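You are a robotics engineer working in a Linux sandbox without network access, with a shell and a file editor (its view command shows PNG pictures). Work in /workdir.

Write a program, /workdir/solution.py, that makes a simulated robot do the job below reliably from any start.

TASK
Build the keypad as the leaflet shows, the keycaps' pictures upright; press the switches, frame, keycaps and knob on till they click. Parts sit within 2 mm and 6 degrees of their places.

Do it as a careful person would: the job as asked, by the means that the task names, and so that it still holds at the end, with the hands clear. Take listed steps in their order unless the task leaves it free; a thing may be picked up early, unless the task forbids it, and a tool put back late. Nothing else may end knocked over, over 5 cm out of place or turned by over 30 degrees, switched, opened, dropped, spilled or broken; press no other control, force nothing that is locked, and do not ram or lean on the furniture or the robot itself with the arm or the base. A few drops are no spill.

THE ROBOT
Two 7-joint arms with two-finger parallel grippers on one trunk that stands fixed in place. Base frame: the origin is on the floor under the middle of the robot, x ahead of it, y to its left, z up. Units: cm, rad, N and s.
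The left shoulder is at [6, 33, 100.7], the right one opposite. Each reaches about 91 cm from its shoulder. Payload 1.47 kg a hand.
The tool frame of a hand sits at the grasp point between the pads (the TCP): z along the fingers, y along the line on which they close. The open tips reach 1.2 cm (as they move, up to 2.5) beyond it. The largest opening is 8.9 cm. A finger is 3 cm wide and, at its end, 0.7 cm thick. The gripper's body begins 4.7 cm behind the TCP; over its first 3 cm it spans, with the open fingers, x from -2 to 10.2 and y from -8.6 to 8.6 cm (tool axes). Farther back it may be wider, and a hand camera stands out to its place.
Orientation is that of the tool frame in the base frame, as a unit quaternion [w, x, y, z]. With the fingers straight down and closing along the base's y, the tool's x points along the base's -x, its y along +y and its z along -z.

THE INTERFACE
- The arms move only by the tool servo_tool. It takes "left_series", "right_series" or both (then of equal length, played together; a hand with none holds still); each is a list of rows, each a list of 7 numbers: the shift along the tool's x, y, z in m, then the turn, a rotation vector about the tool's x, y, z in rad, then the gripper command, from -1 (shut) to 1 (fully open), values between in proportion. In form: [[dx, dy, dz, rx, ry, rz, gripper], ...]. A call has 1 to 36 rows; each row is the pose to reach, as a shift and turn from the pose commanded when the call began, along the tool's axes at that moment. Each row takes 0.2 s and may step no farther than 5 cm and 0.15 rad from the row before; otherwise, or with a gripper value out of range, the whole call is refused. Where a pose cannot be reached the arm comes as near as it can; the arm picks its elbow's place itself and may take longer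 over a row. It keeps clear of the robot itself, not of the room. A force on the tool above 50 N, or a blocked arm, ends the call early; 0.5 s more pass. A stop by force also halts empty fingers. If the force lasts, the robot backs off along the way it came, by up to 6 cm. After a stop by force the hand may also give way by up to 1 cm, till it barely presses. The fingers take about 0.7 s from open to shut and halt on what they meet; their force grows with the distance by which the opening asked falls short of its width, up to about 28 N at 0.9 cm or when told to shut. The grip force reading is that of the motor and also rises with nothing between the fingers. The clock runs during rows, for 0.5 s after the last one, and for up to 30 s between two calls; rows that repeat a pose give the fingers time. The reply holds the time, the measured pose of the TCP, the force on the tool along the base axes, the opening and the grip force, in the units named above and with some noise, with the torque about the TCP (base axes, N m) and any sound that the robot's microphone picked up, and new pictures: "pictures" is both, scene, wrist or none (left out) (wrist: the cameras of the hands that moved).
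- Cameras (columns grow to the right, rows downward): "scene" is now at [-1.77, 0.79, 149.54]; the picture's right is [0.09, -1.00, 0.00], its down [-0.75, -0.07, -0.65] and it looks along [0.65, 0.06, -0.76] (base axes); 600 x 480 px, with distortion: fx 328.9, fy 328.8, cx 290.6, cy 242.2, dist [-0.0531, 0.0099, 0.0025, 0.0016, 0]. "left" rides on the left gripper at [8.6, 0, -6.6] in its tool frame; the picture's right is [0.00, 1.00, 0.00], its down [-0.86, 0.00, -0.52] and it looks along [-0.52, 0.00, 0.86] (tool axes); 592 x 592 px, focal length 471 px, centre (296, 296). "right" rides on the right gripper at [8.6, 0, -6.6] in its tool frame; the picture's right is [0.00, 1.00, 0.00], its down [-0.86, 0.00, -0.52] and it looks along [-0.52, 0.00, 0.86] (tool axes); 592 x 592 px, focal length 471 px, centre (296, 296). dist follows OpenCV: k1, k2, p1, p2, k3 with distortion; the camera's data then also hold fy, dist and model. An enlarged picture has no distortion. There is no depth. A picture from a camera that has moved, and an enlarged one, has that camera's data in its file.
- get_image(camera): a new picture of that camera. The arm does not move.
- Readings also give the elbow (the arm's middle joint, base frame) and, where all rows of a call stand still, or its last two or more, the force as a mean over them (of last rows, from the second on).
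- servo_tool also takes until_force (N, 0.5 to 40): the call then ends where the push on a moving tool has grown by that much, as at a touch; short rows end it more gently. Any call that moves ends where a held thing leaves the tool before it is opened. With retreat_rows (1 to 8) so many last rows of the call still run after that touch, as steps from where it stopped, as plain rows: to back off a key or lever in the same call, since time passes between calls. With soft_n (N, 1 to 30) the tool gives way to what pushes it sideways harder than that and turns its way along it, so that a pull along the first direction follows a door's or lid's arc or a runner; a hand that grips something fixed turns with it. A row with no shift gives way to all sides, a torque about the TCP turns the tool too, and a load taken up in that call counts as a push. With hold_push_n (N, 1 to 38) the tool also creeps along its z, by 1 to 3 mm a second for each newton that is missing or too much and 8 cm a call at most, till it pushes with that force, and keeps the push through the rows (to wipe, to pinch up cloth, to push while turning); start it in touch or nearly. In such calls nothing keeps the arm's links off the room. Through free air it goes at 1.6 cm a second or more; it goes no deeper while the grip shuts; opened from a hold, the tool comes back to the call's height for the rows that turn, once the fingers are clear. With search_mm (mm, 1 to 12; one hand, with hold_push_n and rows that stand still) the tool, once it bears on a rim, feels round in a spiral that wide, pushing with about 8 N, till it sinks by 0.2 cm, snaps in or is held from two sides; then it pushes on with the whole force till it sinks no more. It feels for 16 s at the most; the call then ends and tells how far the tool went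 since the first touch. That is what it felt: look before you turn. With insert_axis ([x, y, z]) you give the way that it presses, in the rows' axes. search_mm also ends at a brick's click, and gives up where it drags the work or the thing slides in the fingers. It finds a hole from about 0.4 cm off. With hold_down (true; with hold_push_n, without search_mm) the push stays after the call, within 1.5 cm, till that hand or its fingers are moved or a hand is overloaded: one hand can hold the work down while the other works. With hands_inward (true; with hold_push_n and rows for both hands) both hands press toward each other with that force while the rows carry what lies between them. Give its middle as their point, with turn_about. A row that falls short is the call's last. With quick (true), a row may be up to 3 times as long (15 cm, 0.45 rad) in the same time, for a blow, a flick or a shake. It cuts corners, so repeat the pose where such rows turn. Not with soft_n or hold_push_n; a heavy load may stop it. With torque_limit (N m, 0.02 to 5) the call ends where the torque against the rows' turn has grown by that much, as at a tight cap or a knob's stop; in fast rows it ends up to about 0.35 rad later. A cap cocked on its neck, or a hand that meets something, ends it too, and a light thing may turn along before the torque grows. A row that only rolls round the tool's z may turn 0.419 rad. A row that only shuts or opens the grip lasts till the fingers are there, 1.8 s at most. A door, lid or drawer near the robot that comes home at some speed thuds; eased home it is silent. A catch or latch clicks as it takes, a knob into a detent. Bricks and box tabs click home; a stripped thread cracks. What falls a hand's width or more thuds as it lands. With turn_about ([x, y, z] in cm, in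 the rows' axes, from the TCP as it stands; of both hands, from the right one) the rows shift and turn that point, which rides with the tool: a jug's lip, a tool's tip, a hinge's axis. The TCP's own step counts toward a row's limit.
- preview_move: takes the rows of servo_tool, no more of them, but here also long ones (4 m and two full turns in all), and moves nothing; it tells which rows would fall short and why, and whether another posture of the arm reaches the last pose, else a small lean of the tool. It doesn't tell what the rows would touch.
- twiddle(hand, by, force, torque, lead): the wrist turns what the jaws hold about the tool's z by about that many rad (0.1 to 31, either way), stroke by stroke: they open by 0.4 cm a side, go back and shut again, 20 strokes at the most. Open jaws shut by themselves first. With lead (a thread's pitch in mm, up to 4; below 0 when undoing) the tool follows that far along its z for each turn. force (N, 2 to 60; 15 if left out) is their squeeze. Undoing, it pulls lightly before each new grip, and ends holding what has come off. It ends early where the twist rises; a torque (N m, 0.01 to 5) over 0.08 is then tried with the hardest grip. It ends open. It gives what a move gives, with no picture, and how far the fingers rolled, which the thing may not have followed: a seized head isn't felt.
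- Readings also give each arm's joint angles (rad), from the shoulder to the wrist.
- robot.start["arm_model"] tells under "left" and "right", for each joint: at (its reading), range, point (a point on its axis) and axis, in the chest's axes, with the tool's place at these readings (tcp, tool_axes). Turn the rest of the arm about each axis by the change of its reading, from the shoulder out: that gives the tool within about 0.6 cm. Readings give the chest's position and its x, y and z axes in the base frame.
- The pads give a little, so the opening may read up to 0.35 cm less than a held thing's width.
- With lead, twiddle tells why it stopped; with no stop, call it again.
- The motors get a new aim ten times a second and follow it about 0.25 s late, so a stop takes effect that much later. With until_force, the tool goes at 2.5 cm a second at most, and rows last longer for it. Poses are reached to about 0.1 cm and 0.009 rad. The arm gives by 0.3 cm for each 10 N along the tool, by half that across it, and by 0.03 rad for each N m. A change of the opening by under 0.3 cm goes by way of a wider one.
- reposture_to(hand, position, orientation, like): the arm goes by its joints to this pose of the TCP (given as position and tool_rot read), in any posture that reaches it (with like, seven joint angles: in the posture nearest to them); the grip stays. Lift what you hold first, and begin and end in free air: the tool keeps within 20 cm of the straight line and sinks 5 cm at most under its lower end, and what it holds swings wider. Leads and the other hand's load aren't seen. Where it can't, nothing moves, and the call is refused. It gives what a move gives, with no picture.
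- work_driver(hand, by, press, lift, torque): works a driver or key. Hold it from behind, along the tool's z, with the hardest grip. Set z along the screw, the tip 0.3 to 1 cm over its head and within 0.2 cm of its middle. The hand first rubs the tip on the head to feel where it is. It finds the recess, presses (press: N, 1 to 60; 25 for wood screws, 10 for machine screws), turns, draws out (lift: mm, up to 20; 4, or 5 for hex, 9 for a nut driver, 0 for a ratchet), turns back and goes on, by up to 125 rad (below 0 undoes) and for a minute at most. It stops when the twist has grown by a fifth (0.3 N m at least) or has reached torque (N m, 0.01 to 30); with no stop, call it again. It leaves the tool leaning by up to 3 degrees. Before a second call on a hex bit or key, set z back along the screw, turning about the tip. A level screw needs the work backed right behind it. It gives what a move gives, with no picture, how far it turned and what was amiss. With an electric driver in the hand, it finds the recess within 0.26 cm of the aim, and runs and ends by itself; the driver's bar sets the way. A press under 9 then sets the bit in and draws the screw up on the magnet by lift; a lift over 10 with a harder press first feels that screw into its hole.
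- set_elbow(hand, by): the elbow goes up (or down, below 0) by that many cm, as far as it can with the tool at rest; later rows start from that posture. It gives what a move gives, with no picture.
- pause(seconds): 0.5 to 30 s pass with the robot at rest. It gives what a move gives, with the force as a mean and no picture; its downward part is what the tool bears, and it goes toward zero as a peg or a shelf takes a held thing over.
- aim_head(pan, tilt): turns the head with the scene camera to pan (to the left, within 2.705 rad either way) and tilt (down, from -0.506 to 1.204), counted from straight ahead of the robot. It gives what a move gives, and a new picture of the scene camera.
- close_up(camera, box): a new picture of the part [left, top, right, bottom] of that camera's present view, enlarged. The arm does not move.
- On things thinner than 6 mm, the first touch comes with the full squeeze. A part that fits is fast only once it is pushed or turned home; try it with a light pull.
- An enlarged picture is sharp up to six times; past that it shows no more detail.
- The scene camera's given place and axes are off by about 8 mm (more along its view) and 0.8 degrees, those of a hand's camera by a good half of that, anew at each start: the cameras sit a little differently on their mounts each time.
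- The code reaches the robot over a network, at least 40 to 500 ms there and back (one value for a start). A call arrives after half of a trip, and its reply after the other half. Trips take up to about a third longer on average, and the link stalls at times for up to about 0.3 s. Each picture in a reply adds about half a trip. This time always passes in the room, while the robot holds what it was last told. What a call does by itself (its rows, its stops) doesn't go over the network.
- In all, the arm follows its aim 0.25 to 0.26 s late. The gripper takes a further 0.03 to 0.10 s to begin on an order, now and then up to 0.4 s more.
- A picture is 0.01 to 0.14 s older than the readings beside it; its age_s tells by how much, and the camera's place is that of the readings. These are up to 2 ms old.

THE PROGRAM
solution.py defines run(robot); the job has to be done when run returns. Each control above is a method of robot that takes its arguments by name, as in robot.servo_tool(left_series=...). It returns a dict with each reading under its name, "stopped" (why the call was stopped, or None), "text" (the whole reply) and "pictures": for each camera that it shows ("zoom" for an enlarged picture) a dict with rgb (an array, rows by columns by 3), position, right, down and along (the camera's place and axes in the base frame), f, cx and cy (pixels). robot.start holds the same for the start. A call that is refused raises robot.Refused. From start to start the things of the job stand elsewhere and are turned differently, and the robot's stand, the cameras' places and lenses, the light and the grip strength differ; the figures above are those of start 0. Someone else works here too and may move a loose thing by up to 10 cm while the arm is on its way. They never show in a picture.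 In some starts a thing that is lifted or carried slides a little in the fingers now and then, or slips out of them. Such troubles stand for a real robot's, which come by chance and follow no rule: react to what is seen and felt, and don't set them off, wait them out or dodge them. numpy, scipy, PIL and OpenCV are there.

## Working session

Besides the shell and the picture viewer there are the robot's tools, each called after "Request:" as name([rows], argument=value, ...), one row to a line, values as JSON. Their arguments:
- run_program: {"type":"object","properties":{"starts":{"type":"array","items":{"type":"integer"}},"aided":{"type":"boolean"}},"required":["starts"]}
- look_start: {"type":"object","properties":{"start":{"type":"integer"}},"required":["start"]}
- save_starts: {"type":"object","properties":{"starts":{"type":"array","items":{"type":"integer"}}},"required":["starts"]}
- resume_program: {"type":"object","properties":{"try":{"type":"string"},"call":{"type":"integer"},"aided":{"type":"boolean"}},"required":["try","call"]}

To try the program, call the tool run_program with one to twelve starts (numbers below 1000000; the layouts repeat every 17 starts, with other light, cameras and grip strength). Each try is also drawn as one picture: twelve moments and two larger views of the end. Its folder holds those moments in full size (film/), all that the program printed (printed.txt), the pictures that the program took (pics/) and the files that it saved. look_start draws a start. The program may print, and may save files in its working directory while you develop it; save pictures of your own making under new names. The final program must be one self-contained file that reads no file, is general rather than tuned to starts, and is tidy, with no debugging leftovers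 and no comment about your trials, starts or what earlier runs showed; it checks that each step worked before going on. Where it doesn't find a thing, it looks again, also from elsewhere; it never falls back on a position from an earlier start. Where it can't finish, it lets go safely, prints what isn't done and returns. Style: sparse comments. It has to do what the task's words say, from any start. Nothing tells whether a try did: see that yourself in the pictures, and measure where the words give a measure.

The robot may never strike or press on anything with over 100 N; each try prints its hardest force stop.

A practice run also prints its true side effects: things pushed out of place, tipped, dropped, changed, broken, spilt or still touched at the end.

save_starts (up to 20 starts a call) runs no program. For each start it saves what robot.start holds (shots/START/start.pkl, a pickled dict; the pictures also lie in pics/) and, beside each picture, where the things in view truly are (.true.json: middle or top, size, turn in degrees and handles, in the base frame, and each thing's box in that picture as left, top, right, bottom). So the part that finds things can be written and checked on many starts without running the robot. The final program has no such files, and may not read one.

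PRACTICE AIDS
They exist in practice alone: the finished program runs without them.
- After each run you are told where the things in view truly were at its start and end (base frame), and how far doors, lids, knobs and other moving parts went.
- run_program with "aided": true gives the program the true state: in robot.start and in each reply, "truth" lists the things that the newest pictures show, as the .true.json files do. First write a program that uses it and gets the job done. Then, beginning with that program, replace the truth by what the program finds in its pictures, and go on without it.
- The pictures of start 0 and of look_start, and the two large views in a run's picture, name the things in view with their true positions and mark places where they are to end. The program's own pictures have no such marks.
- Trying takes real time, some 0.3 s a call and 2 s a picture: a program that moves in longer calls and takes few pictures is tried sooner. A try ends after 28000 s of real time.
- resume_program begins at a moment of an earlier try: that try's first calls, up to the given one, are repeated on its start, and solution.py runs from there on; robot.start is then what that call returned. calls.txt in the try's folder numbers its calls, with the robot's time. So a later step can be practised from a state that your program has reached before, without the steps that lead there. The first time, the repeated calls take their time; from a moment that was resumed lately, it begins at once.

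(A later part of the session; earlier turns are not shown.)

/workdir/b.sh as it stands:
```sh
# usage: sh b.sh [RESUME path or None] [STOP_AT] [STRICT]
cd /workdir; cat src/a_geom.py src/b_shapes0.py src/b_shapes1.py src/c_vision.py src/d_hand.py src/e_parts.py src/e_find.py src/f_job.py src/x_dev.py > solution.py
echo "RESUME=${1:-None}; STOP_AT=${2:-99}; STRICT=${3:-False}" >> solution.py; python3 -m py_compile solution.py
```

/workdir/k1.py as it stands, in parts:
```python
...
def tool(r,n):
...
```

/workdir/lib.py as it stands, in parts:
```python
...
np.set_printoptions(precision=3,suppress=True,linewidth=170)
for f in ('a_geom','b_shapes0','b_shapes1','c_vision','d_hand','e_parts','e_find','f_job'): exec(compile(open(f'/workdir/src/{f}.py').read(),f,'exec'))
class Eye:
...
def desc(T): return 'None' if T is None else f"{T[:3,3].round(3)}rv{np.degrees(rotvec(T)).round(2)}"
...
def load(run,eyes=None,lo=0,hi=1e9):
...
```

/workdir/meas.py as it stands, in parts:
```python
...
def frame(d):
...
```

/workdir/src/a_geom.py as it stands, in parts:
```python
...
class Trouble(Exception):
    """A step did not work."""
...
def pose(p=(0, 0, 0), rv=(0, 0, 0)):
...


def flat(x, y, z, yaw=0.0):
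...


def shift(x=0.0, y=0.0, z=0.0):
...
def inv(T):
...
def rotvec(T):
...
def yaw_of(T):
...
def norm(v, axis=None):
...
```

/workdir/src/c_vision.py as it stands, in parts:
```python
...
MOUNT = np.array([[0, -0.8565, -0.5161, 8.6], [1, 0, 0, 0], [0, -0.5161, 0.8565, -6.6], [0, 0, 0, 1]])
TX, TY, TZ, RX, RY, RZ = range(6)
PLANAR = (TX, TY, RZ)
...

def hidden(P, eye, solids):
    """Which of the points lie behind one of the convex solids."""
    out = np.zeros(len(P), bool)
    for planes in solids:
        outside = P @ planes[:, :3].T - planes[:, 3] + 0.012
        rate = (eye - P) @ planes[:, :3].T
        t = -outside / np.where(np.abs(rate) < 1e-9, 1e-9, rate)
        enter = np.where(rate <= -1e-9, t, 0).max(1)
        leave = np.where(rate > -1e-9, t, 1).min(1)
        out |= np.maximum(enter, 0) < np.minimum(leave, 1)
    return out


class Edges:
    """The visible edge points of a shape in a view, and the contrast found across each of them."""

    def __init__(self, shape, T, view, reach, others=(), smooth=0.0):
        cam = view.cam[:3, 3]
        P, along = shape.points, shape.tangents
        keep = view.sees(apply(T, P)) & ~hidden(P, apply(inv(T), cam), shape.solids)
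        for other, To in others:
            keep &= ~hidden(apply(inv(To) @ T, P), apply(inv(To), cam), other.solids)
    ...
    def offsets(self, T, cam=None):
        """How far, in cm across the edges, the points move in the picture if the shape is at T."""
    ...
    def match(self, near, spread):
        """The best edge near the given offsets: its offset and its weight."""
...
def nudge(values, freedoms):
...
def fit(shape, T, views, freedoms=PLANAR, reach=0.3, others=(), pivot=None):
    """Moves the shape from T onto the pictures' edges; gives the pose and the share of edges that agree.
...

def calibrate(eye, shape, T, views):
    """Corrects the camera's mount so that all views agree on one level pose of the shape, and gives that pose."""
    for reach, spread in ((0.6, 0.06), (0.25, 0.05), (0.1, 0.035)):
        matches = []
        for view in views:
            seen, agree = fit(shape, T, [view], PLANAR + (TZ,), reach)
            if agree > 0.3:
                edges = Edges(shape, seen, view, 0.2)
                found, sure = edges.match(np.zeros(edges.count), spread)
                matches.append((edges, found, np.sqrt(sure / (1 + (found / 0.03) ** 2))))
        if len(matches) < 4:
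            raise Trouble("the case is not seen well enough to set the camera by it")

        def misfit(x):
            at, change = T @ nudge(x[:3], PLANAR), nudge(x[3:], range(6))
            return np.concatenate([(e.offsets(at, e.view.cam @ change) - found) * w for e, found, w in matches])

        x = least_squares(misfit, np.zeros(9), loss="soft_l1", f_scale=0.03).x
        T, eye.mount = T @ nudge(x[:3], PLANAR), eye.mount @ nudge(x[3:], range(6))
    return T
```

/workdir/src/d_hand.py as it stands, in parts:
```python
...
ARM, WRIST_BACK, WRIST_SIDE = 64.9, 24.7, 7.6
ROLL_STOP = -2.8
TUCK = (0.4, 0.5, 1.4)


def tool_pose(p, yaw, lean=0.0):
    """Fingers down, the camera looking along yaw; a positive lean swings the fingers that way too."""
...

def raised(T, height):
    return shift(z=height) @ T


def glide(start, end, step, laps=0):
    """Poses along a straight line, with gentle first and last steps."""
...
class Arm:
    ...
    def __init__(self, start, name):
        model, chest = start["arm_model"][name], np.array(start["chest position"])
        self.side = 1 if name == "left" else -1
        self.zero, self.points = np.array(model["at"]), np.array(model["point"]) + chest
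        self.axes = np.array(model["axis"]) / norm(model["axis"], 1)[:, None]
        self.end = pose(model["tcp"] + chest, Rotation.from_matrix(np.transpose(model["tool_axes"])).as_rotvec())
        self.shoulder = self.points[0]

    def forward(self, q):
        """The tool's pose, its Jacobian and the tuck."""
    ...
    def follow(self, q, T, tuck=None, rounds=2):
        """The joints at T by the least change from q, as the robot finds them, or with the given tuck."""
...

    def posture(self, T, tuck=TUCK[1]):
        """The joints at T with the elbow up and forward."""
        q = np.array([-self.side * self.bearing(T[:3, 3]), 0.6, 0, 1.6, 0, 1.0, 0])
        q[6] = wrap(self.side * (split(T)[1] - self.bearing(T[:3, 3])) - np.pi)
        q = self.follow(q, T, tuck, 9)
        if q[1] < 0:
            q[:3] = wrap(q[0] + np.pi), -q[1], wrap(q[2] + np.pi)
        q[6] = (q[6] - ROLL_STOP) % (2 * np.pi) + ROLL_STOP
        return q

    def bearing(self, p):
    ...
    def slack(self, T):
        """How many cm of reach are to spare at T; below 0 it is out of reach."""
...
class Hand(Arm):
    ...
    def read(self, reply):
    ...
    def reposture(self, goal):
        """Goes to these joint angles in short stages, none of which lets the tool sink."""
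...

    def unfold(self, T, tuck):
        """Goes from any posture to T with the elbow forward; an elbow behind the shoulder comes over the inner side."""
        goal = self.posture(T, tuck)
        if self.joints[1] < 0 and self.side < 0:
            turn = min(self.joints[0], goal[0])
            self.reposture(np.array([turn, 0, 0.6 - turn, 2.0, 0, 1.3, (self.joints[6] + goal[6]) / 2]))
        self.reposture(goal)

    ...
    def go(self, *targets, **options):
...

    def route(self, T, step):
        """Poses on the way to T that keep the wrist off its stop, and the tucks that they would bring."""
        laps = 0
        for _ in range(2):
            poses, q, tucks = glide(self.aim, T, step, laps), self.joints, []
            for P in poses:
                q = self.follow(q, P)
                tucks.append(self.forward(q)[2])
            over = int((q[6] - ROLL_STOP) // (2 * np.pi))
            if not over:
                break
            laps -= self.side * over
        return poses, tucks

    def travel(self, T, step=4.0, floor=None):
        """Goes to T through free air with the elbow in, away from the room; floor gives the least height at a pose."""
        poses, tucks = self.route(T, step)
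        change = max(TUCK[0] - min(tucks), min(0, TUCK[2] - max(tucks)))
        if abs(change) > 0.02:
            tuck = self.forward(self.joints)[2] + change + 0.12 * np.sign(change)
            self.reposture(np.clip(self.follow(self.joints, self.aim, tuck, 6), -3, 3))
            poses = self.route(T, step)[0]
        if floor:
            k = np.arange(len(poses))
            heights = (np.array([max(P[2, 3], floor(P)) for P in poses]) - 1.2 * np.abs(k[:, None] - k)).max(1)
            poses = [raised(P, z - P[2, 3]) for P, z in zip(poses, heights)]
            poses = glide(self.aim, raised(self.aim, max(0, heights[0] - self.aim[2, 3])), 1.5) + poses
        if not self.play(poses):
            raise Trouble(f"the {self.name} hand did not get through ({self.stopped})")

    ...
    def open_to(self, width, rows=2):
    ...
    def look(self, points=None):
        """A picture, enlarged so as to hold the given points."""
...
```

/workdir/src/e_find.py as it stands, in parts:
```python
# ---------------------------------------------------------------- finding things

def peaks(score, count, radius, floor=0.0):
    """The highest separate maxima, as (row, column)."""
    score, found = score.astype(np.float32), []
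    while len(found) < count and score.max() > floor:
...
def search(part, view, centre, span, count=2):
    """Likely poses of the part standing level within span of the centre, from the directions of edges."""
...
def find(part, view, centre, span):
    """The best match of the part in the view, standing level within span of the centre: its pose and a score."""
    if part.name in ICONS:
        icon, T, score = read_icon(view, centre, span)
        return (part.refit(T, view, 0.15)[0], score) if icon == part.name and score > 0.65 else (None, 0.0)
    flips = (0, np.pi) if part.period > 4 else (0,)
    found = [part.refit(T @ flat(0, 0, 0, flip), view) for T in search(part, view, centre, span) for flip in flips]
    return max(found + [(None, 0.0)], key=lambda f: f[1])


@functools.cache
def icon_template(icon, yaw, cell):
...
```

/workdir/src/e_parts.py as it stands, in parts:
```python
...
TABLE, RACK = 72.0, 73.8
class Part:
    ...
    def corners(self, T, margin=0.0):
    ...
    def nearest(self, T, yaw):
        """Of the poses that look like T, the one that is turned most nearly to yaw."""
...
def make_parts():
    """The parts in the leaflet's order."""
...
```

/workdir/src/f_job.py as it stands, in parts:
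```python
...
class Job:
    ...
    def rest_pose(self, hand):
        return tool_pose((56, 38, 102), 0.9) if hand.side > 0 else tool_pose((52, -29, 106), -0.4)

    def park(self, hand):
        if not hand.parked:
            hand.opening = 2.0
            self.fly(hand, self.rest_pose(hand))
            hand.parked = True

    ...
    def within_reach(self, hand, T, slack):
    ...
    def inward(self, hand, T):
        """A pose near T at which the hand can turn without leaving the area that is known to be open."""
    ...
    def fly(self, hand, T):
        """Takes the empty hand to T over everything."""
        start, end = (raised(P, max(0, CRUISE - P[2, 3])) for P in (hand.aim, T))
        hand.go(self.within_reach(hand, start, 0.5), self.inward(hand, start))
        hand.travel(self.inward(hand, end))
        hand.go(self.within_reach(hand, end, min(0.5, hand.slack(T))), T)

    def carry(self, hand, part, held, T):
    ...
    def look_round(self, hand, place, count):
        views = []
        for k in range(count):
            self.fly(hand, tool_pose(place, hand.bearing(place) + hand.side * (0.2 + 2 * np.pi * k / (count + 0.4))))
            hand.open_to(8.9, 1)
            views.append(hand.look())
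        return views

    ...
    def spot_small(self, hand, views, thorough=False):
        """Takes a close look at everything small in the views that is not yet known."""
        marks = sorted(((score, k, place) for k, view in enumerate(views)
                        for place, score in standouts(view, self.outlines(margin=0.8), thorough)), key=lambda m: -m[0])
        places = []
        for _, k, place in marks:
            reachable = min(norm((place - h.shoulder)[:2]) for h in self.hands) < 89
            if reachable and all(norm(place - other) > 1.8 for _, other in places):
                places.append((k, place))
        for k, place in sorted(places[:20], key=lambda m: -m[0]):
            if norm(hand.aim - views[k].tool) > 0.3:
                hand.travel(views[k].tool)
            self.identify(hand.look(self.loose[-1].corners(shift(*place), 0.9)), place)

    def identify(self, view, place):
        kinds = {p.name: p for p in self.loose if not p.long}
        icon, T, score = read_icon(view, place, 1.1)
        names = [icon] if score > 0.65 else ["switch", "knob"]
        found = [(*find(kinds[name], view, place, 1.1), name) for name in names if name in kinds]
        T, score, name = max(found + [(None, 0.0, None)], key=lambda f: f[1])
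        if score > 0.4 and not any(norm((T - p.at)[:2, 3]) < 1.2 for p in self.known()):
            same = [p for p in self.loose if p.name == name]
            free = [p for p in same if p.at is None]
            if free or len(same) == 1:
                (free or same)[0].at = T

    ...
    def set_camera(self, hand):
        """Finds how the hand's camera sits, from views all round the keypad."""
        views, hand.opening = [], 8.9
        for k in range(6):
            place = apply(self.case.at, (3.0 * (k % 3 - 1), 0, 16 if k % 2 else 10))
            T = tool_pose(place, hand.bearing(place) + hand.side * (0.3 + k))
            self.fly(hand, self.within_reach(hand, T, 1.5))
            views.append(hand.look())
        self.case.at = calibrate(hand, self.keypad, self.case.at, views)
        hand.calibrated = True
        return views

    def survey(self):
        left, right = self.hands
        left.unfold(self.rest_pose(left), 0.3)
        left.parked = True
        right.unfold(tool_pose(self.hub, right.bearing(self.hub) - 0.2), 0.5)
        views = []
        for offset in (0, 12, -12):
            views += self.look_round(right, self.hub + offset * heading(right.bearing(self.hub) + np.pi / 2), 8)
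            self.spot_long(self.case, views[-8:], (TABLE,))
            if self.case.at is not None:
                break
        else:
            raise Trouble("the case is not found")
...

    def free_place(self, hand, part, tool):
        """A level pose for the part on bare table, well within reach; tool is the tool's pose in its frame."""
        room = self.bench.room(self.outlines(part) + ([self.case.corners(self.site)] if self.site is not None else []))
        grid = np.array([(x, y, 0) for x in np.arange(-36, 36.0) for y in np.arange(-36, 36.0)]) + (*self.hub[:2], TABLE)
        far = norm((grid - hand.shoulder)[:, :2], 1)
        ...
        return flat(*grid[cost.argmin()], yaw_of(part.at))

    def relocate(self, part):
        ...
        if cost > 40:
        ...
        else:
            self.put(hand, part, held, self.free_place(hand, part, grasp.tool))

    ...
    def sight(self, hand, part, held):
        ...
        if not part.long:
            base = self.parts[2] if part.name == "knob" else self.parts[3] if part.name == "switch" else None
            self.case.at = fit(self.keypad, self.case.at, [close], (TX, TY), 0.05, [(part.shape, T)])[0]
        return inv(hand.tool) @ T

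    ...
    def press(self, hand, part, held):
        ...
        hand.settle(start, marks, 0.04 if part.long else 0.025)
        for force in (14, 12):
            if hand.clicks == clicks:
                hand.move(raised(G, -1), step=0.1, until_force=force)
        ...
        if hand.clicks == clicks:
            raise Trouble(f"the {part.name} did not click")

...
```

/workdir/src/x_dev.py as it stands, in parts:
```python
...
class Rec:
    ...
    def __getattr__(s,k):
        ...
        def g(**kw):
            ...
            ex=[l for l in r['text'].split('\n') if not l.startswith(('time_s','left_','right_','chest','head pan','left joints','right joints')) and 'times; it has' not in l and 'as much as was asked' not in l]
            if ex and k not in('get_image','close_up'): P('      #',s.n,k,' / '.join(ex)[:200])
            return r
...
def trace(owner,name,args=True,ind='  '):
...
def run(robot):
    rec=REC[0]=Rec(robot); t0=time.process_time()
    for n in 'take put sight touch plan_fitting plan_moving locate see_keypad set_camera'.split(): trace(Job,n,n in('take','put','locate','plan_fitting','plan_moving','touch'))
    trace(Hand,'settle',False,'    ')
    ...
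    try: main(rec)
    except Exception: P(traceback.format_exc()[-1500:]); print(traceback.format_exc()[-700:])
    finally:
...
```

View /workdir/runs/020_start0/film.png

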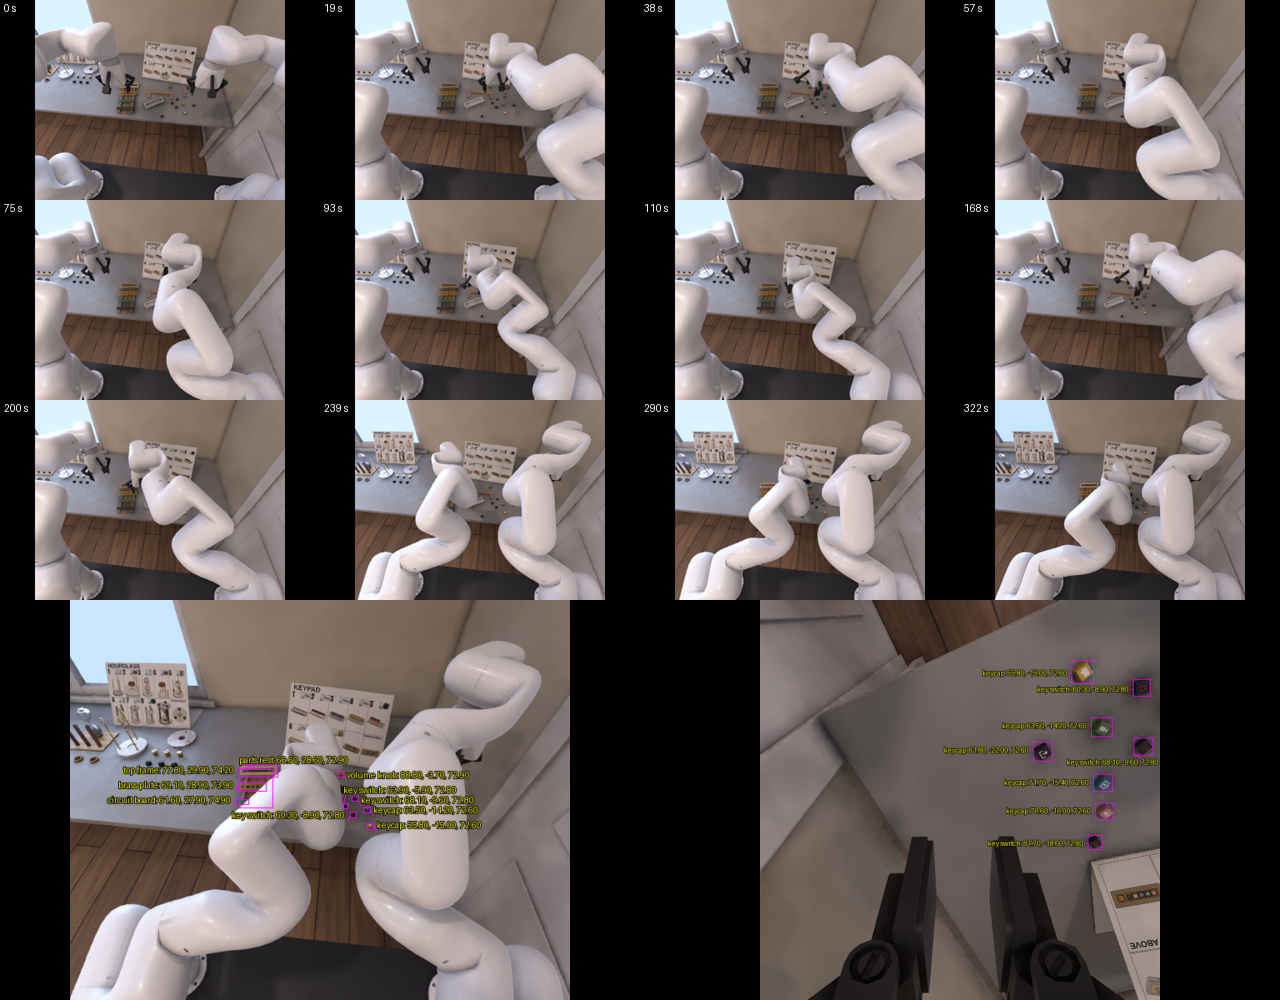

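```bash
cd /workdir && grep -v "^    find" runs/020_start0/trace.txt | cut -c1-200 | head -70; ls runs/020_start0; python3 -c "
import pickle
s=pickle.load(open('shots/0/start.pkl','rb'))
for h in ('left','right'): print(h,s['arm_model'][h]['range'])
"
```

```text
  set_camera 76 -> .
  locate 128 frame [58.08 19.45 80.35] -> None
== checkpoint 128 t 220.3 0
mount [ 0. -0.  0.]rv[-0.  0.  0.]
mount [0.06 0.49 0.17]rv[ 1.6  0.5 -1.7]
   case [62.68  7.28 72.  ]rv[  0.    0.  -54.7]
   pad [53.27 26.22 73.8 ]rv[  0.    0.  -80.7]
   board [60.11 27.22 73.8 ]rv[  0.    0.  -80.2]
   plate [67.43 28.29 73.8 ]rv[  0.    0.  -79.8]
   switch [63.89 -6.03 72.  ]rv[ 0.   0.  19.9]
   switch [60.22 -8.   72.  ]rv[ 0.   0.  85.5]
   switch [ 80.97 -16.88  72.  ]rv[ 0.   0.  20.5]
   switch [67.66 -9.24 72.  ]rv[ 0.   0.  26.2]
   switch [50.36  0.71 72.  ]rv[ 0.   0.  62.3]
   frame [76.13 30.49 73.8 ]rv[  0.    0.  -80.1]
   microphone [ 76.04 -14.61  72.  ]rv[  0.    0.  119.7]
   camera [ 64.11 -13.11  72.  ]rv[ 0.   0.  43.2]
   screen [ 71.43 -14.9   72.  ]rv[  0.    0.  129.9]
   chat [ 56.79 -15.18  72.  ]rv[ 0.   0.  19.9]
   exit [ 63.75 -21.12  72.  ]rv[  0.    0.  104.6]
   knob [79.7  -2.27 72.  ]rv[0. 0. 0.]
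  set_camera 159 -> .
== checkpoint 159 t 280.5 0
  plan_moving 159 case -> (0.000,L,[62.73  7.63 72.  ]rv[  0.   0. -57.],G(w1.25,l0.00))
    settle 165 -> True
  take 166 L case [62.73  7.63 72.  ]rv[  0.   0. -57.] G(w1.25,l0.00) -> [-0.05 -1.98  3.16]rv[180.  -0.   0.]
  put 175 L case [-0.05 -1.98  3.16]rv[180.  -0.   0.] [56.51  4.05 72.  ]rv[  0.    0.  -80.1] -> None
      # 178 servo_tool left hand out of reach, approached as far as the arm can: row 13 (row 13: the arm would meet the other arm; short by 0.0 cm and 0.105 rad)
Traceback (most recent call last):
  File "solution.py", line 1433, in run
    try: main(rec)
         ~~~~^^^^^
  File "solution.py", line 1455, in main
    step(); checkpoint(job,len(job.built))
    ~~~~^^
  File "solution.py", line 1374, in <lambda>
    yield lambda: self.attempt(self.case, self.place_case)
                  ~~~~~~~~~~~~^^^^^^^^^^^^^^^^^^^^^^^^^^^^
  File "solution.py", line 1356, in attempt
    return step()
  File "solution.py", line 1263, in place_case
    self.check_keypad(hand)
    ~~~~~~~~~~~~~~~~~^^^^^^
  File "solution.py", line 1268, in check_keypad
    self.fly(hand, tool_pose(place, min((yaw_of(self.case.at) + s * np.pi / 2 for s in (-1, 1)),
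    ~~~~~~~~^^^^^^^^^^^^^^^^^^^^^^^^^^^^^^^^^^^^^^^^^^^^^^^^^^^^^^^^^^^^^^^^^^^^^^^^^^^^^^^^^^^^
  File "solution.py", line 988, in fly
    hand.travel(self.inward(hand, end))
    ~~~~~~~~~~~^^^^^^^^^^^^^^^^^^^^^^^^
  File "solution.py", line 627, in travel
    raise Trouble(f"the {self.name} hand did not get through ({self.stopped})")
<run_path>.Trouble: the left hand did not get through (None)

calls.txt
cp128.pkl
cp159.pkl
film
film.png
log.pkl
pics
printed.txt
solution.py
trace.txt
left [[-3.05433, 3.05433], [-2.02458, 2.05949], [-3.05433, 3.05433], [-0.05236, 3.15905], [-3.05433, 3.05433], [-1.65806, 3.10669], [-3.05433, 3.05433]]
right [[-3.05433, 3.05433], [-2.02458, 2.05949], [-3.05433, 3.05433], [-0.05236, 3.15905], [-3.05433, 3.05433], [-1.65806, 3.10669], [-3.05433, 3.05433]]
```

```bash
cd /workdir && export OMP_NUM_THREADS=1 && python3 - <<'EOF'
import re
s=open('src/c_vision.py').read()
i=s.index('def calibrate(')
open('src/c_vision.py','w').write(s[:i])
s=open('src/e_find.py').read()
new='''def calibrate(eye, case, shape, views):
    """Corrects the camera's mount so that all views agree on one level pose of the case, and gives that pose."""
    T = case.at
    for k in range(7):
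        matches = []
        for view in views:
            starts = [T] + [case.nearest(S, yaw_of(T)) for S in (search(case, view, T[:3, 3], 2, 3) if k < 2 else [])]
            seen, agree = max((fit(shape, S, [view], PLANAR + (TZ,), 0.25) for S in starts), key=lambda f: f[1])
            if agree > 0.5:
                edges = Edges(shape, seen, view, 0.2)
                found, sure = edges.match(np.zeros(edges.count), 0.04)
                matches.append((edges, found, np.sqrt(sure / (1 + (found / 0.03) ** 2))))
        if len(matches) < 4:
            break

        def misfit(x):
            at, change = T @ nudge(x[:3], PLANAR), nudge(x[3:], range(6))
            return np.concatenate([(e.offsets(at, e.view.cam @ change) - found) * w for e, found, w in matches])

        x = least_squares(misfit, np.zeros(9), loss="soft_l1", f_scale=0.03).x
        T, eye.mount = T @ nudge(x[:3], PLANAR), eye.mount @ nudge(x[3:], range(6))
        if k > 1 and norm(x[:2]) + norm(x[3:6]) < 0.03 and np.sqrt(np.mean(misfit(x) ** 2)) < 0.03:
            return T
    raise Trouble("the case is not seen well enough to set the camera by it")


@functools.cache'''
s=s.replace('@functools.cache',new,1)
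open('src/e_find.py','w').write(s)
EOF
cat > t1.py <<'EOF'
from lib import *
E={'left':Eye(),'right':Eye()}
V=load('020_start0',E,50,160)
print([(n,v.hand,round(v.tool[2,3])) for n,v in V.items() if v.f<500])
case=make_parts()[0]
import pickle
ls=least_squares
def ls2(f,*a,**k):
    r=ls(f,*a,**k); print('   x',r.x[:2],r.x[3:6],'rms',np.sqrt(np.mean(f(r.x)**2)).round(4),len(r.fun)); return r
import lib; lib.least_squares=ls2
for h,lo,hi,T0 in(('right',51,76,flat(62.3,7.0,72,np.radians(-55))),('right',51,76,flat(63.5,8.4,72,np.radians(-60))),('left',130,159,flat(62.68,7.28,72,np.radians(-54.7)))):
    E[h].mount=MOUNT.copy()
    vs=[v for n,v in V.items() if lo<=n<=hi and v.hand==h][-6:]
    case.at=T0; t=time.time()
    T=calibrate(E[h],case,case.shape,vs); print(h,desc(T),desc(inv(MOUNT)@E[h].mount),time.time()-t)
    print([round(fit(case.shape,T,[v],reach=0.1)[1],2) for v in vs])
EOF
python3 t1.py
```

```text
[(50, 'right', 100), (55, 'right', 82), (60, 'right', 88), (64, 'right', 82), (68, 'right', 88), (72, 'right', 82), (76, 'right', 88), (112, 'right', 96), (118, 'right', 96), (123, 'right', 96), (128, 'right', 96), (138, 'left', 82), (143, 'left', 88), (147, 'left', 82), (151, 'left', 88), (155, 'left', 82), (159, 'left', 88)]
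   x [-0.265  0.7  ] [-0.17   0.474  0.378] rms 0.0837 3098
   x [-0.013 -0.006] [ 0.079 -0.135  0.082] rms 0.0151 3113
   x [0. 0.] [ 0.005 -0.004  0.   ] rms 0.0152 3114
right [62.71   7.625 72.   ]rv[  0.     0.   -56.76] [-0.086  0.333  0.458]rv[ 0.57 -0.03  0.27] 45.178550720214844
[0.9, 0.92, 0.91, 0.92, 0.97, 0.84]
   x [ 0.29  -1.066] [-0.14   0.444  0.397] rms 0.0799 3114
   x [-0.015 -0.005] [ 0.05  -0.107  0.063] rms 0.0151 3113
   x [0. 0.] [ 0.004 -0.003  0.   ] rms 0.0152 3114
right [62.71   7.625 72.   ]rv[  0.     0.   -56.76] [-0.086  0.333  0.458]rv[ 0.57 -0.03  0.27] 29.266093969345093
[0.9, 0.92, 0.91, 0.92, 0.97, 0.84]
   x [-0.189  0.234] [-0.58  -0.272  0.319] rms 0.0856 3099
   x [-0.068  0.006] [0.452 0.082 0.049] rms 0.0155 3110
   x [-0.     0.001] [0.02  0.003 0.   ] rms 0.0154 3115
left [62.729  7.629 72.   ]rv[  0.     0.   -56.98] [-0.107 -0.188  0.358]rv[-0.29 -0.32  0.16] 21.49890971183777
[0.83, 0.79, 0.95, 0.9, 0.9, 0.83]
```

```bash
cd /workdir && export OMP_NUM_THREADS=1 && nproc && uptime && python3 -m cProfile -s tottime t1.py 2>&1 | grep -A22 "tottime" | cut -c1-150
```

```text
1
 18:06:13 up  2:15,  0 users,  load average: 1.06, 0.56, 0.40
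   ncalls  tottime  percall  cumtime  percall filename:lineno(function)
   108064    8.090    0.000    8.090    0.000 {method 'reduce' of 'numpy.ufunc' objects}
      180    5.419    0.030   21.357    0.119 c_vision:149(fit)
     3852    5.329    0.001   10.598    0.003 c_vision:85(hidden)
      774    3.627    0.005   13.267    0.017 c_vision:101(__init__)
      810    1.457    0.002    1.457    0.002 {remap}
     4536    1.309    0.000    1.525    0.000 e_find:26(shifted)
       37    0.812    0.022    1.057    0.029 c_vision:25(__init__)
    31954    0.800    0.000    0.800    0.000 {method 'astype' of 'numpy.ndarray' objects}
     2214    0.758    0.000    1.032    0.000 c_vision:132(match)
     9144    0.647    0.000    0.708    0.000 _methods.py:98(_clip)
    29784    0.634    0.000    0.653    0.000 a_geom:40(apply)
      774    0.472    0.001    0.472    0.001 {built-in method scipy.ndimage._nd_image.correlate1d}
       36    0.419    0.012   10.826    0.301 e_find:13(search)
    16965    0.388    0.000    0.751    0.000 _linalg.py:557(inv)
     7529    0.369    0.000    0.445    0.000 a_geom:21(pose)
     9582    0.350    0.000    0.931    0.000 c_vision:39(project)
    64593    0.259    0.000    0.259    0.000 {built-in method numpy.asarray}
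      144    0.229    0.002    0.229    0.002 {GaussianBlur}
    91/88    0.213    0.002    0.237    0.003 {built-in method _imp.create_dynamic}
     8632    0.202    0.000    0.202    0.000 {built-in method numpy.array}
     1001    0.185    0.000    0.185    0.000 {method 'read' of '_io.BufferedReader' objects}
     1633    0.183    0.000    2.336    0.001 _methods.py:117(_mean)
```

```bash
cd /workdir && export OMP_NUM_THREADS=1 && python3 - <<'EOF'
s=open('src/c_vision.py').read()
i=s.index('def hidden('); j=s.index('class Edges')
s=s[:i]+'''def hidden(P, eye, solids):
    """Which of the points lie behind one of the convex solids."""
    out, P = np.zeros(len(P), bool), np.ascontiguousarray(P.T, np.float32)
    for planes in solids:
        normals, offsets = np.float32(planes[:, :3]), np.float32(planes[:, 3:] - 0.012)
        outside = normals @ P - offsets
        rate = normals @ np.float32(eye)[:, None] - offsets - outside
        t = -outside / np.copysign(np.maximum(np.abs(rate), 1e-6), rate)
        out |= np.where(rate < 0, t, 0).max(0, initial=0) < np.where(rate < 0, 1, t).min(0, initial=1)
    return out


'''+s[j:]
open('src/c_vision.py','w').write(s)
s=open('src/e_find.py').read()
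old=s[s.index("            starts = [T] + [case"):s.index("            if agree > 0.5:\n                edges")]
new='''            fits = [fit(shape, T, [view], PLANAR + (TZ,), 0.25)]
            if fits[0][1] < 0.75 and k < 2:
                fits += [fit(shape, case.nearest(S, yaw_of(T)), [view], PLANAR + (TZ,), 0.25)
                         for S in search(case, view, T[:3, 3], 2)]
            seen, agree = max(fits, key=lambda f: f[1])
'''
s=s.replace(old,new)
s=s.replace("score > 0.65 else (None","score > ICON_MATCH else (None").replace("# ---------------------------------------------------------------- finding things\n","# ---------------------------------------------------------------- finding things\n\nICON_MATCH = 0.74\n\n")
open('src/e_find.py','w').write(s)
EOF
python3 t1.py
```

```text
[(50, 'right', 100), (55, 'right', 82), (60, 'right', 88), (64, 'right', 82), (68, 'right', 88), (72, 'right', 82), (76, 'right', 88), (112, 'right', 96), (118, 'right', 96), (123, 'right', 96), (128, 'right', 96), (138, 'left', 82), (143, 'left', 88), (147, 'left', 82), (151, 'left', 88), (155, 'left', 82), (159, 'left', 88)]
   x [-0.265  0.7  ] [-0.17   0.474  0.378] rms 0.0837 3098
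   x [-0.013 -0.006] [ 0.079 -0.135  0.082] rms 0.0151 3113
   x [0. 0.] [ 0.005 -0.004  0.   ] rms 0.0152 3114
right [62.71   7.625 72.   ]rv[  0.     0.   -56.76] [-0.086  0.333  0.458]rv[ 0.57 -0.03  0.27] 3.8802895545959473
[0.9, 0.92, 0.91, 0.92, 0.97, 0.84]
   x [ 0.29  -1.066] [-0.14   0.444  0.397] rms 0.0799 3114
   x [-0.015 -0.005] [ 0.05  -0.107  0.063] rms 0.0151 3113
   x [0. 0.] [ 0.004 -0.003  0.   ] rms 0.0152 3114
right [62.71   7.625 72.   ]rv[  0.     0.   -56.76] [-0.086  0.333  0.458]rv[ 0.57 -0.03  0.27] 4.605639934539795
[0.9, 0.92, 0.91, 0.92, 0.97, 0.84]
   x [-0.199  0.235] [-0.465 -0.271  0.282] rms 0.0744 3113
   x [-0.058  0.005] [0.341 0.081 0.08 ] rms 0.0155 3111
   x [-0.     0.001] [0.016 0.002 0.001] rms 0.0154 3115
left [62.729  7.629 72.   ]rv[  0.     0.   -56.98] [-0.107 -0.188  0.358]rv[-0.29 -0.32  0.16] 3.5290935039520264
[0.83, 0.79, 0.95, 0.9, 0.9, 0.83]
```

```bash
cd /workdir && export OMP_NUM_THREADS=1 && cat > ed.py <<'EOF'
import sys
def sub(f,old,new,count=1):
    p=f'/workdir/src/{f}.py'; s=open(p).read()
    if s.count(old)<1: raise SystemExit(f'NOT FOUND in {f}: {old[:70]}')
    if count==1 and s.count(old)>1: raise SystemExit(f'AMBIGUOUS in {f}: {old[:70]}')
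    open(p,'w').write(s.replace(old,new))
def between(f,a,b,new):
    p=f'/workdir/src/{f}.py'; s=open(p).read(); i=s.index(a); j=s.index(b,i+1) if b else len(s)
    open(p,'w').write(s[:i]+new+s[j:])
EOF
python3 - <<'EOF'
from ed import *
sub('d_hand','ROLL_STOP = -2.8\nTUCK = (0.4, 0.5, 1.4)\n','ROLL_STOP = -2.8\n')
sub('d_hand','        self.shoulder = self.points[0]\n','        self.shoulder = self.points[0]\n        self.tucks = (-0.1, 0.95) if name == "left" else (0.4, 1.4)\n')
sub('d_hand','def posture(self, T, tuck=TUCK[1]):','def posture(self, T, tuck):')
sub('d_hand','''    def unfold(self, T, tuck):''','''    def set_tuck(self, tuck):
        self.reposture(np.clip(self.follow(self.joints, self.aim, tuck, 6), -3, 3))

    def unfold(self, T):''')
sub('d_hand','goal = self.posture(T, tuck)','goal = self.posture(T, self.tucks[0] + 0.1)')
between('d_hand','    def route(','        if floor:','''    def pass_by(self, *targets):
        """Like go, but leaves out the targets at which the hand is already."""
        stops = [self.aim]
        for T in targets:
            if apart(T, stops[-1]) > 0.25:
                stops.append(T)
        if len(stops) > 1:
            self.go(*stops[1:])

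    def route(self, T, step):
        """Poses on the way to T that keep the wrist off its stop, and the tucks that they would bring."""
        routes, laps = [], 0
        for _ in range(2):
            poses, q, tucks = glide(self.aim, T, step, laps), self.joints, []
            for P in poses:
                q = self.follow(q, P)
                tucks.append(self.forward(q)[2])
            routes.append((abs(q[6]), poses, tucks))
            if abs(q[6]) < 2.9:
                break
            laps = -self.side * np.sign(q[6])
        return min(routes, key=lambda r: r[0])[1:]

    def travel(self, T, step=4.0, floor=None):
        """Goes to T through free air with the elbow in, away from the room; floor gives the least height at a pose."""
        if apart(T, self.aim) < 0.25:
            return
        poses, tucks = self.route(T, step)
        change = max(self.tucks[0] - min(tucks), min(0, self.tucks[1] - max(tucks)))
        if abs(change) > 0.05:
            self.set_tuck(tucks[0] + change + 0.08 * np.sign(change))
            poses = self.route(T, step)[0]
''')
sub('d_hand','def raised(T, height):','''def apart(A, B):
    return norm(A[:3, 3] - B[:3, 3]) + 8 * norm(rotvec(inv(A) @ B))


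def raised(T, height):''')
sub('f_job','tool_pose((52, -29, 106), -0.4)','tool_pose((46, -29, 110), -0.3)')
sub('f_job','''            self.fly(hand, self.rest_pose(hand))
''','''            self.fly(hand, raised(hand.aim, max(0, TABLE + 20 - hand.aim[2, 3])))
            hand.travel(self.rest_pose(hand))
            hand.set_tuck(hand.tucks[0] + 0.05)
''')
sub('f_job','''        hand.go(self.within_reach(hand, start, 0.5), self.inward(hand, start))
        hand.travel(self.inward(hand, end))
        hand.go(self.within_reach(hand, end, min(0.5, hand.slack(T))), T)
''','''        hand.pass_by(self.within_reach(hand, start, 0.5), self.inward(hand, start))
        hand.travel(self.inward(hand, end))
        hand.pass_by(self.within_reach(hand, end, min(0.5, hand.slack(T))), T)
''')
sub('f_job','''            self.fly(hand, raised(hand.aim, max(0, TABLE + 20 - hand.aim[2, 3])))
''','''            self.fly(hand, self.inward(hand, raised(hand.aim, max(0, TABLE + 20 - hand.aim[2, 3]))))
''')
sub('f_job','''        views = []
        for k in range(count):''','''        views, hand.opening = [], 8.9
        for k in range(count):''')
sub('f_job','''            hand.open_to(8.9, 1)
''','')
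sub('f_job','calibrate(hand, self.keypad, self.case.at, views)','calibrate(hand, self.case, self.keypad, views)')
sub('f_job','left.unfold(self.rest_pose(left), 0.3)','left.unfold(self.rest_pose(left))')
sub('f_job','right.bearing(self.hub) - 0.2), 0.5)','right.bearing(self.hub) - 0.2))')
between('f_job','        places = []\n        for _, k, place in marks:','    def identify','''        places = []
        for _, k, place in marks:
            reachable = min(norm((place - h.shoulder)[:2]) for h in self.hands) < 89
            likely = norm(place[:2]) > 44 and norm(place - self.case.at[:3, 3]) < 50
            if reachable and (likely or thorough) and all(norm(place - other) > 1.8 for _, other in places):
                places.append((k, place))
        for batch in (places[:13], places[13:24]):
            for k, place in sorted(batch, key=lambda m: -m[0]):
                if any(p.at is None for p in self.loose if not p.long):
                    hand.travel(views[k].tool)
                    self.identify(hand.look(self.loose[-1].corners(shift(*place), 0.9)), place)

''')
sub('f_job','names = [icon] if score > 0.65 else','names = [icon] if score > ICON_MATCH else')
sub('f_job','''            base = self.parts[2] if part.name == "knob" else self.parts[3] if part.name == "switch" else None
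''','')
sub('f_job','def free_place(self, hand, part, tool):','def free_place(self, hand, part):')
sub('f_job',"well within reach; tool is the tool's pose in its frame.","well within reach.")
sub('f_job','self.free_place(hand, part, grasp.tool)','self.free_place(hand, part)',2)
EOF
sh b.sh None 99 True
```

```text
(no output)
```

Request:
run_program(starts=[0], aided=true)

```text
start 0: the program ran to its end; ended at 442 s after 225 calls; force stops 0; side effects: none; picture: runs/021_start0/film.png
truly, at the start (base frame, cm): keypad case middle [62.7, 7.6, 72.9], turned -57.0 degrees; damping pad middle [54.7, 27.1, 73.9], turned -83.0 degrees; circuit board middle [61.6, 27.9, 74.9], turned -83.0 degrees; brass plate middle [69.1, 28.9, 73.9], turned -83.0 degrees; key switch middle [51.1, 0.9, 72.8], turned -30.0 degrees; keycap middle [76.6, -16.0, 72.6], turned 117.0 degrees; key switch middle [60.3, -8.9, 72.8], turned -7.0 degrees; keycap middle [63.5, -14.2, 72.6], turned 42.0 degrees; key switch middle [81.7, -18.6, 72.8], turned 104.0 degrees; keycap middle [71.7, -15.4, 72.6], turned 127.0 degrees; key switch middle [63.9, -5.9, 72.8], turned -73.0 degrees; keycap middle [55.8, -15.0, 72.6], turned 18.0 degrees; key switch middle [68.1, -9.6, 72.8], turned 114.0 degrees; keycap middle [63.8, -22.0, 72.6], turned 102.0 degrees; top frame middle [77.8, 29.9, 74.2], turned -83.0 degrees; volume knob middle [80.8, -3.7, 72.9], turned -125.0 degrees
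truly, at the end (base frame, cm): keypad case middle [56.4, 5.0, 72.9], turned -66.0 degrees; circuit board middle [56.4, 5.0, 73.9], turned -66.0 degrees; brass plate middle [56.4, 5.0, 73.6], turned -66.0 degrees; key switch middle [51.1, 0.9, 72.8], turned -30.0 degrees; keycap middle [76.6, -16.0, 72.6], turned 117.0 degrees; key switch middle [60.3, -8.9, 72.8], turned -7.0 degrees; keycap middle [63.5, -14.2, 72.6], turned 42.0 degrees; key switch middle [81.7, -18.6, 72.8], turned 104.0 degrees; keycap middle [71.7, -15.4, 72.6], turned 127.0 degrees; key switch middle [54.6, -6.5, 72.8], turned -68.0 degrees; keycap middle [55.8, -15.0, 72.6], turned 18.0 degrees; key switch middle [68.1, -9.6, 72.8], turned 114.0 degrees; keycap middle [63.8, -22.0, 72.6], turned 102.0 degrees; top frame middle [77.8, 29.9, 74.2], turned -83.0 degrees; parts rest middle [66.6, 28.6, 72.9], turned -83.0 degrees; leaflet middle [98.2, -0.6, 85.3], turned -98.0 degrees
the switch is not where it was
04, in <lambda>
    yield lambda: self.attempt(part, lambda: self.install(part))
                  ~~~~~~~~~~~~^^^^^^^^^^^^^^^^^^^^^^^^^^^^^^^^^^
  File "solution.py", line 1384, in attempt
    return step()
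  File "solution.py", line 1404, in <lambda>
    yield lambda: self.attempt(part, lambda: self.install(part))
                                             ~~~~~~~~~~~~^^^^^^
  File "solution.py", line 1369, in install
    held = self.take(hand, part, at, grasp)
  File "solution.py", line 1439, in g
    try: r=f(*a,**k)
           ~^^^^^^^^
  File "solution.py", line 1206, in take
    raise Trouble(f"the {part.name} is not where it was")
<run_path>.Trouble: the switch is not where it was

calls 225 cpu 73
```

```bash
cd /workdir; grep -v "^    find" runs/021_start0/trace.txt | cut -c1-200 | sed -n '22,90p'; ls runs/021_start0
```

```text
  set_camera 96 -> .
== checkpoint 96 t 208.3 0
  plan_moving 96 case -> (0.000,L,[62.71  7.62 72.  ]rv[  0.    0.  -56.9],G(w1.25,l0.00))
    settle 103 -> True
  take 104 L case [62.71  7.62 72.  ]rv[  0.    0.  -56.9] G(w1.25,l0.00) -> [ 0.01 -1.98  3.12]rv[180.  -0.   0.]
  put 112 L case [ 0.01 -1.98  3.12]rv[180.  -0.   0.] [56.51  5.05 72.  ]rv[  0.    0.  -65.7] -> None
    fit see_keypad [ 0.01 -0.09  0.  ]rv[ 0.   0.  -0.1] 0.88
  see_keypad 115 -> True
== checkpoint 115 t 248.4 0
  plan_fitting 115 pad -> (0.136,L,[54.49 27.03 73.8 ]rv[  0.    0.  -82.6],G(w2.54,l0.00))
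    settle 120 -> True
  take 121 L pad [54.49 27.03 73.8 ]rv[  0.    0.  -82.6] G(w2.54,l0.00) -> [-0.02 -0.    2.34]rv[180.  -0.   0.]
    fit sight [-0.05 -0.02  0.  ]rv[-0.   0.  -0.1] 0.86
    fit see_keypad [-0.02 -0.01  0.  ]rv[ 0.   0.  -0.1] 0.84
  see_keypad 125 -> True
  sight 125 -> [-0.07  0.02  2.34]rv[180.    0.1   0. ]
    settle 129 -> True
    settle 140 -> True
  touch 148 L -4.300 0.000 0.710 -> 0.000
  touch 153 L 4.300 0.000 0.710 -> 0.010
== checkpoint 153 t 308.4 1
    truth case(0.0,-0.0,z0.0-1.7,y-0,t0) pad(0.0,-0.0,z0.5-0.7,y-0,t0) switch(1.6,-6.5,z0.0-1.6,y36,t0)
  plan_fitting 153 board -> (2.135,L,[61.44 27.92 73.8 ]rv[  0.    0.  -82.6],G(w1.21,l0.00))
    settle 159 -> True
  take 160 L board [61.44 27.92 73.8 ]rv[  0.    0.  -82.6] G(w1.21,l0.00) -> [4.53 0.   2.71]rv[  0. 180.   0.]
    fit sight [0.04 0.03 0.  ]rv[-0.  -0.  -0.1] 0.94
    fit see_keypad [-0.    0.02  0.  ]rv[0.  0.  0.2] 0.89
  see_keypad 164 -> True
  sight 164 -> [4.49 0.03 2.71]rv[ -0.2 180.    0. ]
    settle 165 -> True
  touch 174 L -4.300 0.000 0.850 -> 0.030
  touch 179 L 2.300 0.000 0.850 -> 0.000
== checkpoint 179 t 357.2 2
    truth case(0.0,-0.0,z0.0-1.7,y-0,t0) pad(0.0,-0.0,z0.5-0.7,y-0,t0) board(0.0,-0.0,z0.7-3.0,y-0,t0) switch(1.6,-6.6,z0.0-1.6,y36,t0)
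  plan_fitting 179 plate -> (0.147,L,[68.89 28.9  73.8 ]rv[  0.    0.  -82.5],G(w3.61,l0.00))
    settle 186 -> True
  take 187 L plate [68.89 28.9  73.8 ]rv[  0.    0.  -82.5] G(w3.61,l0.00) -> [ 0.07 -0.    2.33]rv[180.  -0.   0.]
    fit sight [-0.03 -0.03 -0.  ]rv[ 0.   0.  -0.1] 0.84
    fit see_keypad [ 0.01 -0.03  0.  ]rv[ 0.   0.  -0.2] 0.89
  see_keypad 191 -> True
  sight 191 -> [0.03 0.03 2.33]rv[-180.    -0.1    0. ]
    settle 196 -> True
    settle 200 -> True
  touch 208 L -5.500 1.571 1.710 -> 0.020
  touch 214 L 3.200 1.571 1.710 -> 0.000
== checkpoint 214 t 419.6 3
    truth case(0.0,-0.0,z0.0-1.7,y-0,t0) pad(0.0,-0.0,z0.5-0.7,y-0,t0) board(0.0,-0.0,z0.7-3.0,y-0,t0) plate(0.0,-0.0,z1.4-1.7,y-0,t0) switch(1.6,-6.5,z0.0-1.6,y36,t0)
  plan_fitting 214 switch -> (0.436,R,[64.01 -5.82 72.  ]rv[  0.   0. -72.],G(w1.56,l0.00))
  take 225 TROUBLE the switch is not where it was
Traceback (most recent call last):
  File "solution.py", line 1461, in run
    try: main(rec)
         ~~~~^^^^^
  File "solution.py", line 1483, in main
    step(); checkpoint(job,len(job.built))
    ~~~~^^
  File "solution.py", line 1404, in <lambda>
    yield lambda: self.attempt(part, lambda: self.install(part))
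                  ~~~~~~~~~~~~^^^^^^^^^^^^^^^^^^^^^^^^^^^^^^^^^^
  File "solution.py", line 1384, in attempt
    return step()
  File "solution.py", line 1404, in <lambda>
    yield lambda: self.attempt(part, lambda: self.install(part))
                                             ~~~~~~~~~~~~^^^^^^
  File "solution.py", line 1369, in install
    held = self.take(hand, part, at, grasp)
  File "solution.py", line 1439, in g
    try: r=f(*a,**k)
           ~^^^^^^^^
calls.txt
cp115.pkl
cp153.pkl
cp179.pkl
cp214.pkl
cp74.pkl
cp96.pkl
film
film.png
log.pkl
pics
printed.txt
solution.py
trace.txt
```

```bash
cd /workdir && for d in runs/01[6-9]_* runs/02*; do echo $d $(stat -c '%y' $d/solution.py $d/log.pkl $d/film.png | cut -c12-19) $(tail -1 $d/calls.txt | cut -c1-60) $(ls $d/pics | wc -l); done; ls -la --time-style=full-iso runs/021_start0/ | cut -c30-; ls -la --time-style=full-iso runs/021_start0/pics | head -20 | cut -c30-; head -30 runs/021_start0/calls.txt | cut -c1-120
```

```text
runs/016_start0 16:53:22 16:54:55 00:00:00 97 137.8 s servo_tool 8
runs/017_start0 16:55:56 17:03:40 00:00:00 221 320.0 s get_image 44
runs/018_start0 17:15:32 17:16:29 00:00:00 20 38.8 s get_image 18
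runs/018_start1 17:15:32 17:16:37 00:00:00 23 51.4 s get_image 18
runs/018_start2 17:15:32 17:16:36 00:00:00 21 47.0 s get_image 18
runs/018_start3 17:15:56 17:16:54 00:00:00 26 42.9 s get_image 18
runs/018_start4 17:15:57 17:16:47 00:00:00 20 37.1 s get_image 18
runs/018_start5 17:15:56 17:16:50 00:00:00 21 39.1 s get_image 18
runs/018_start6 17:15:57 17:16:50 00:00:00 21 38.4 s get_image 18
runs/018_start7 17:16:24 17:17:12 00:00:00 21 45.8 s get_image 18
runs/018_start8 17:15:32 17:16:35 00:00:00 21 44.6 s get_image 18
runs/019_start12 17:17:53 17:18:37 00:00:00 21 41.5 s get_image 18
runs/019_start13 17:17:53 17:18:38 00:00:00 26 41.2 s get_image 18
runs/019_start16 17:17:54 17:18:40 00:00:00 25 43.5 s get_image 18
runs/019_start9 17:17:54 17:18:40 00:00:00 25 44.6 s get_image 18
runs/020_start0 17:52:06 17:59:58 00:00:00 178 322.4 s servo_tool 96
runs/021_start0 18:08:35 18:20:50 00:00:00 225 442.4 s close_up 98

4096 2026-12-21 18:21:32.564650195 +0000 .
4096 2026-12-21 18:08:35.632650195 +0000 ..
4986 1970-01-01 00:00:00.000000000 +0000 calls.txt
6843 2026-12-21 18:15:23.788399381 +0000 cp115.pkl
6839 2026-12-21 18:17:07.780650195 +0000 cp153.pkl
6842 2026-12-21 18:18:27.716650195 +0000 cp179.pkl
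6844 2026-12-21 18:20:15.028650195 +0000 cp214.pkl
6684 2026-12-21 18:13:13.218783485 +0000 cp74.pkl
6843 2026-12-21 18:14:18.010719177 +0000 cp96.pkl
4096 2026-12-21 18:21:32.392650195 +0000 film
4696 1970-01-01 00:00:00.000000000 +0000 film.png
0384 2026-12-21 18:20:50.352650195 +0000 log.pkl
4096 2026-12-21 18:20:50.106475321 +0000 pics
 749 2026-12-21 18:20:50.362144520 +0000 printed.txt
3620 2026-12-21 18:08:35.642808034 +0000 solution.py
8951 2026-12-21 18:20:50.362144520 +0000 trace.txt

96 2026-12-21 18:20:50.106475321 +0000 .
96 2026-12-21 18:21:32.564650195 +0000 ..
93 1970-01-01 00:00:00.000000000 +0000 000_left.json
86 1970-01-01 00:00:00.000000000 +0000 000_left.png
90 1970-01-01 00:00:00.000000000 +0000 000_right.json
82 1970-01-01 00:00:00.000000000 +0000 000_right.png
72 1970-01-01 00:00:00.000000000 +0000 000_scene.json
89 1970-01-01 00:00:00.000000000 +0000 000_scene.png
95 1970-01-01 00:00:00.000000000 +0000 009_right.json
64 1970-01-01 00:00:00.000000000 +0000 009_right.png
97 1970-01-01 00:00:00.000000000 +0000 014_right.json
10 1970-01-01 00:00:00.000000000 +0000 014_right.png
96 1970-01-01 00:00:00.000000000 +0000 018_right.json
81 1970-01-01 00:00:00.000000000 +0000 018_right.png
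00 1970-01-01 00:00:00.000000000 +0000 021_right.json
50 1970-01-01 00:00:00.000000000 +0000 021_right.png
95 1970-01-01 00:00:00.000000000 +0000 023_right.json
59 1970-01-01 00:00:00.000000000 +0000 023_right.png
99 1970-01-01 00:00:00.000000000 +0000 026_right.json
1 2.1 s reposture_to
2 3.4 s reposture_to
3 7.4 s reposture_to
4 9.3 s reposture_to
5 11.2 s reposture_to
6 13.0 s reposture_to
7 13.1 s get_image
8 14.6 s reposture_to
9 19.4 s servo_tool
10 24.4 s servo_tool
11 24.5 s get_image
12 26.0 s reposture_to
13 28.4 s servo_tool
14 28.5 s get_image
15 31.0 s servo_tool
16 31.1 s get_image
17 33.6 s servo_tool
18 33.7 s get_image
19 36.2 s servo_tool
20 36.3 s get_image
21 38.8 s servo_tool
22 38.9 s get_image
23 41.9 s servo_tool
24 42.0 s get_image
25 57.1 s servo_tool
26 58.3 s servo_tool
27 58.4 s get_image
28 59.7 s servo_tool
29 64.7 s servo_tool
30 69.5 s servo_tool
```

```bash
cd /workdir && export OMP_NUM_THREADS=1 && python3 - <<'EOF'
from ed import *
sub('x_dev',"""            if ex and k not in""","""            if kw.get('until_force',0)>4.5 or 'hold_push_n' in kw:
                h='left' if 'left_series' in kw else 'right'; ex=[f"uf{kw.get('until_force')} z{r[h+'_position'][2]-72:.2f} F{r[h+'_ft_force']} M{r[h+'_ft_torque']} w{r[h+'_grip_width']}"]+[e[:70] for e in ex]
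            if ex and k not in""")
sub('f_job','''        for force in (14, 12):
''','''        P("    home z", round(G[2, 3] - 72, 2))
        for force in (3.0 + 2, 8, 10, 10):
''')
sub('f_job','''            raise Trouble(f"the {part.name} did not click")''','''            print(f"the {part.name} did not click")''')
sub('x_dev',"""    for n in 'take put""","""    trace(Job,'identify',True,'    ')
    for n in 'take put""")
sub('x_dev',"""    except Exception: P(traceback.format_exc()[-1500:]); print(traceback.format_exc()[-700:])""","""    except Exception: P(traceback.format_exc()[-900:]); print(traceback.format_exc()[-120:])""")
EOF
sh b.sh None 99 False
```

```text
(no output)
```

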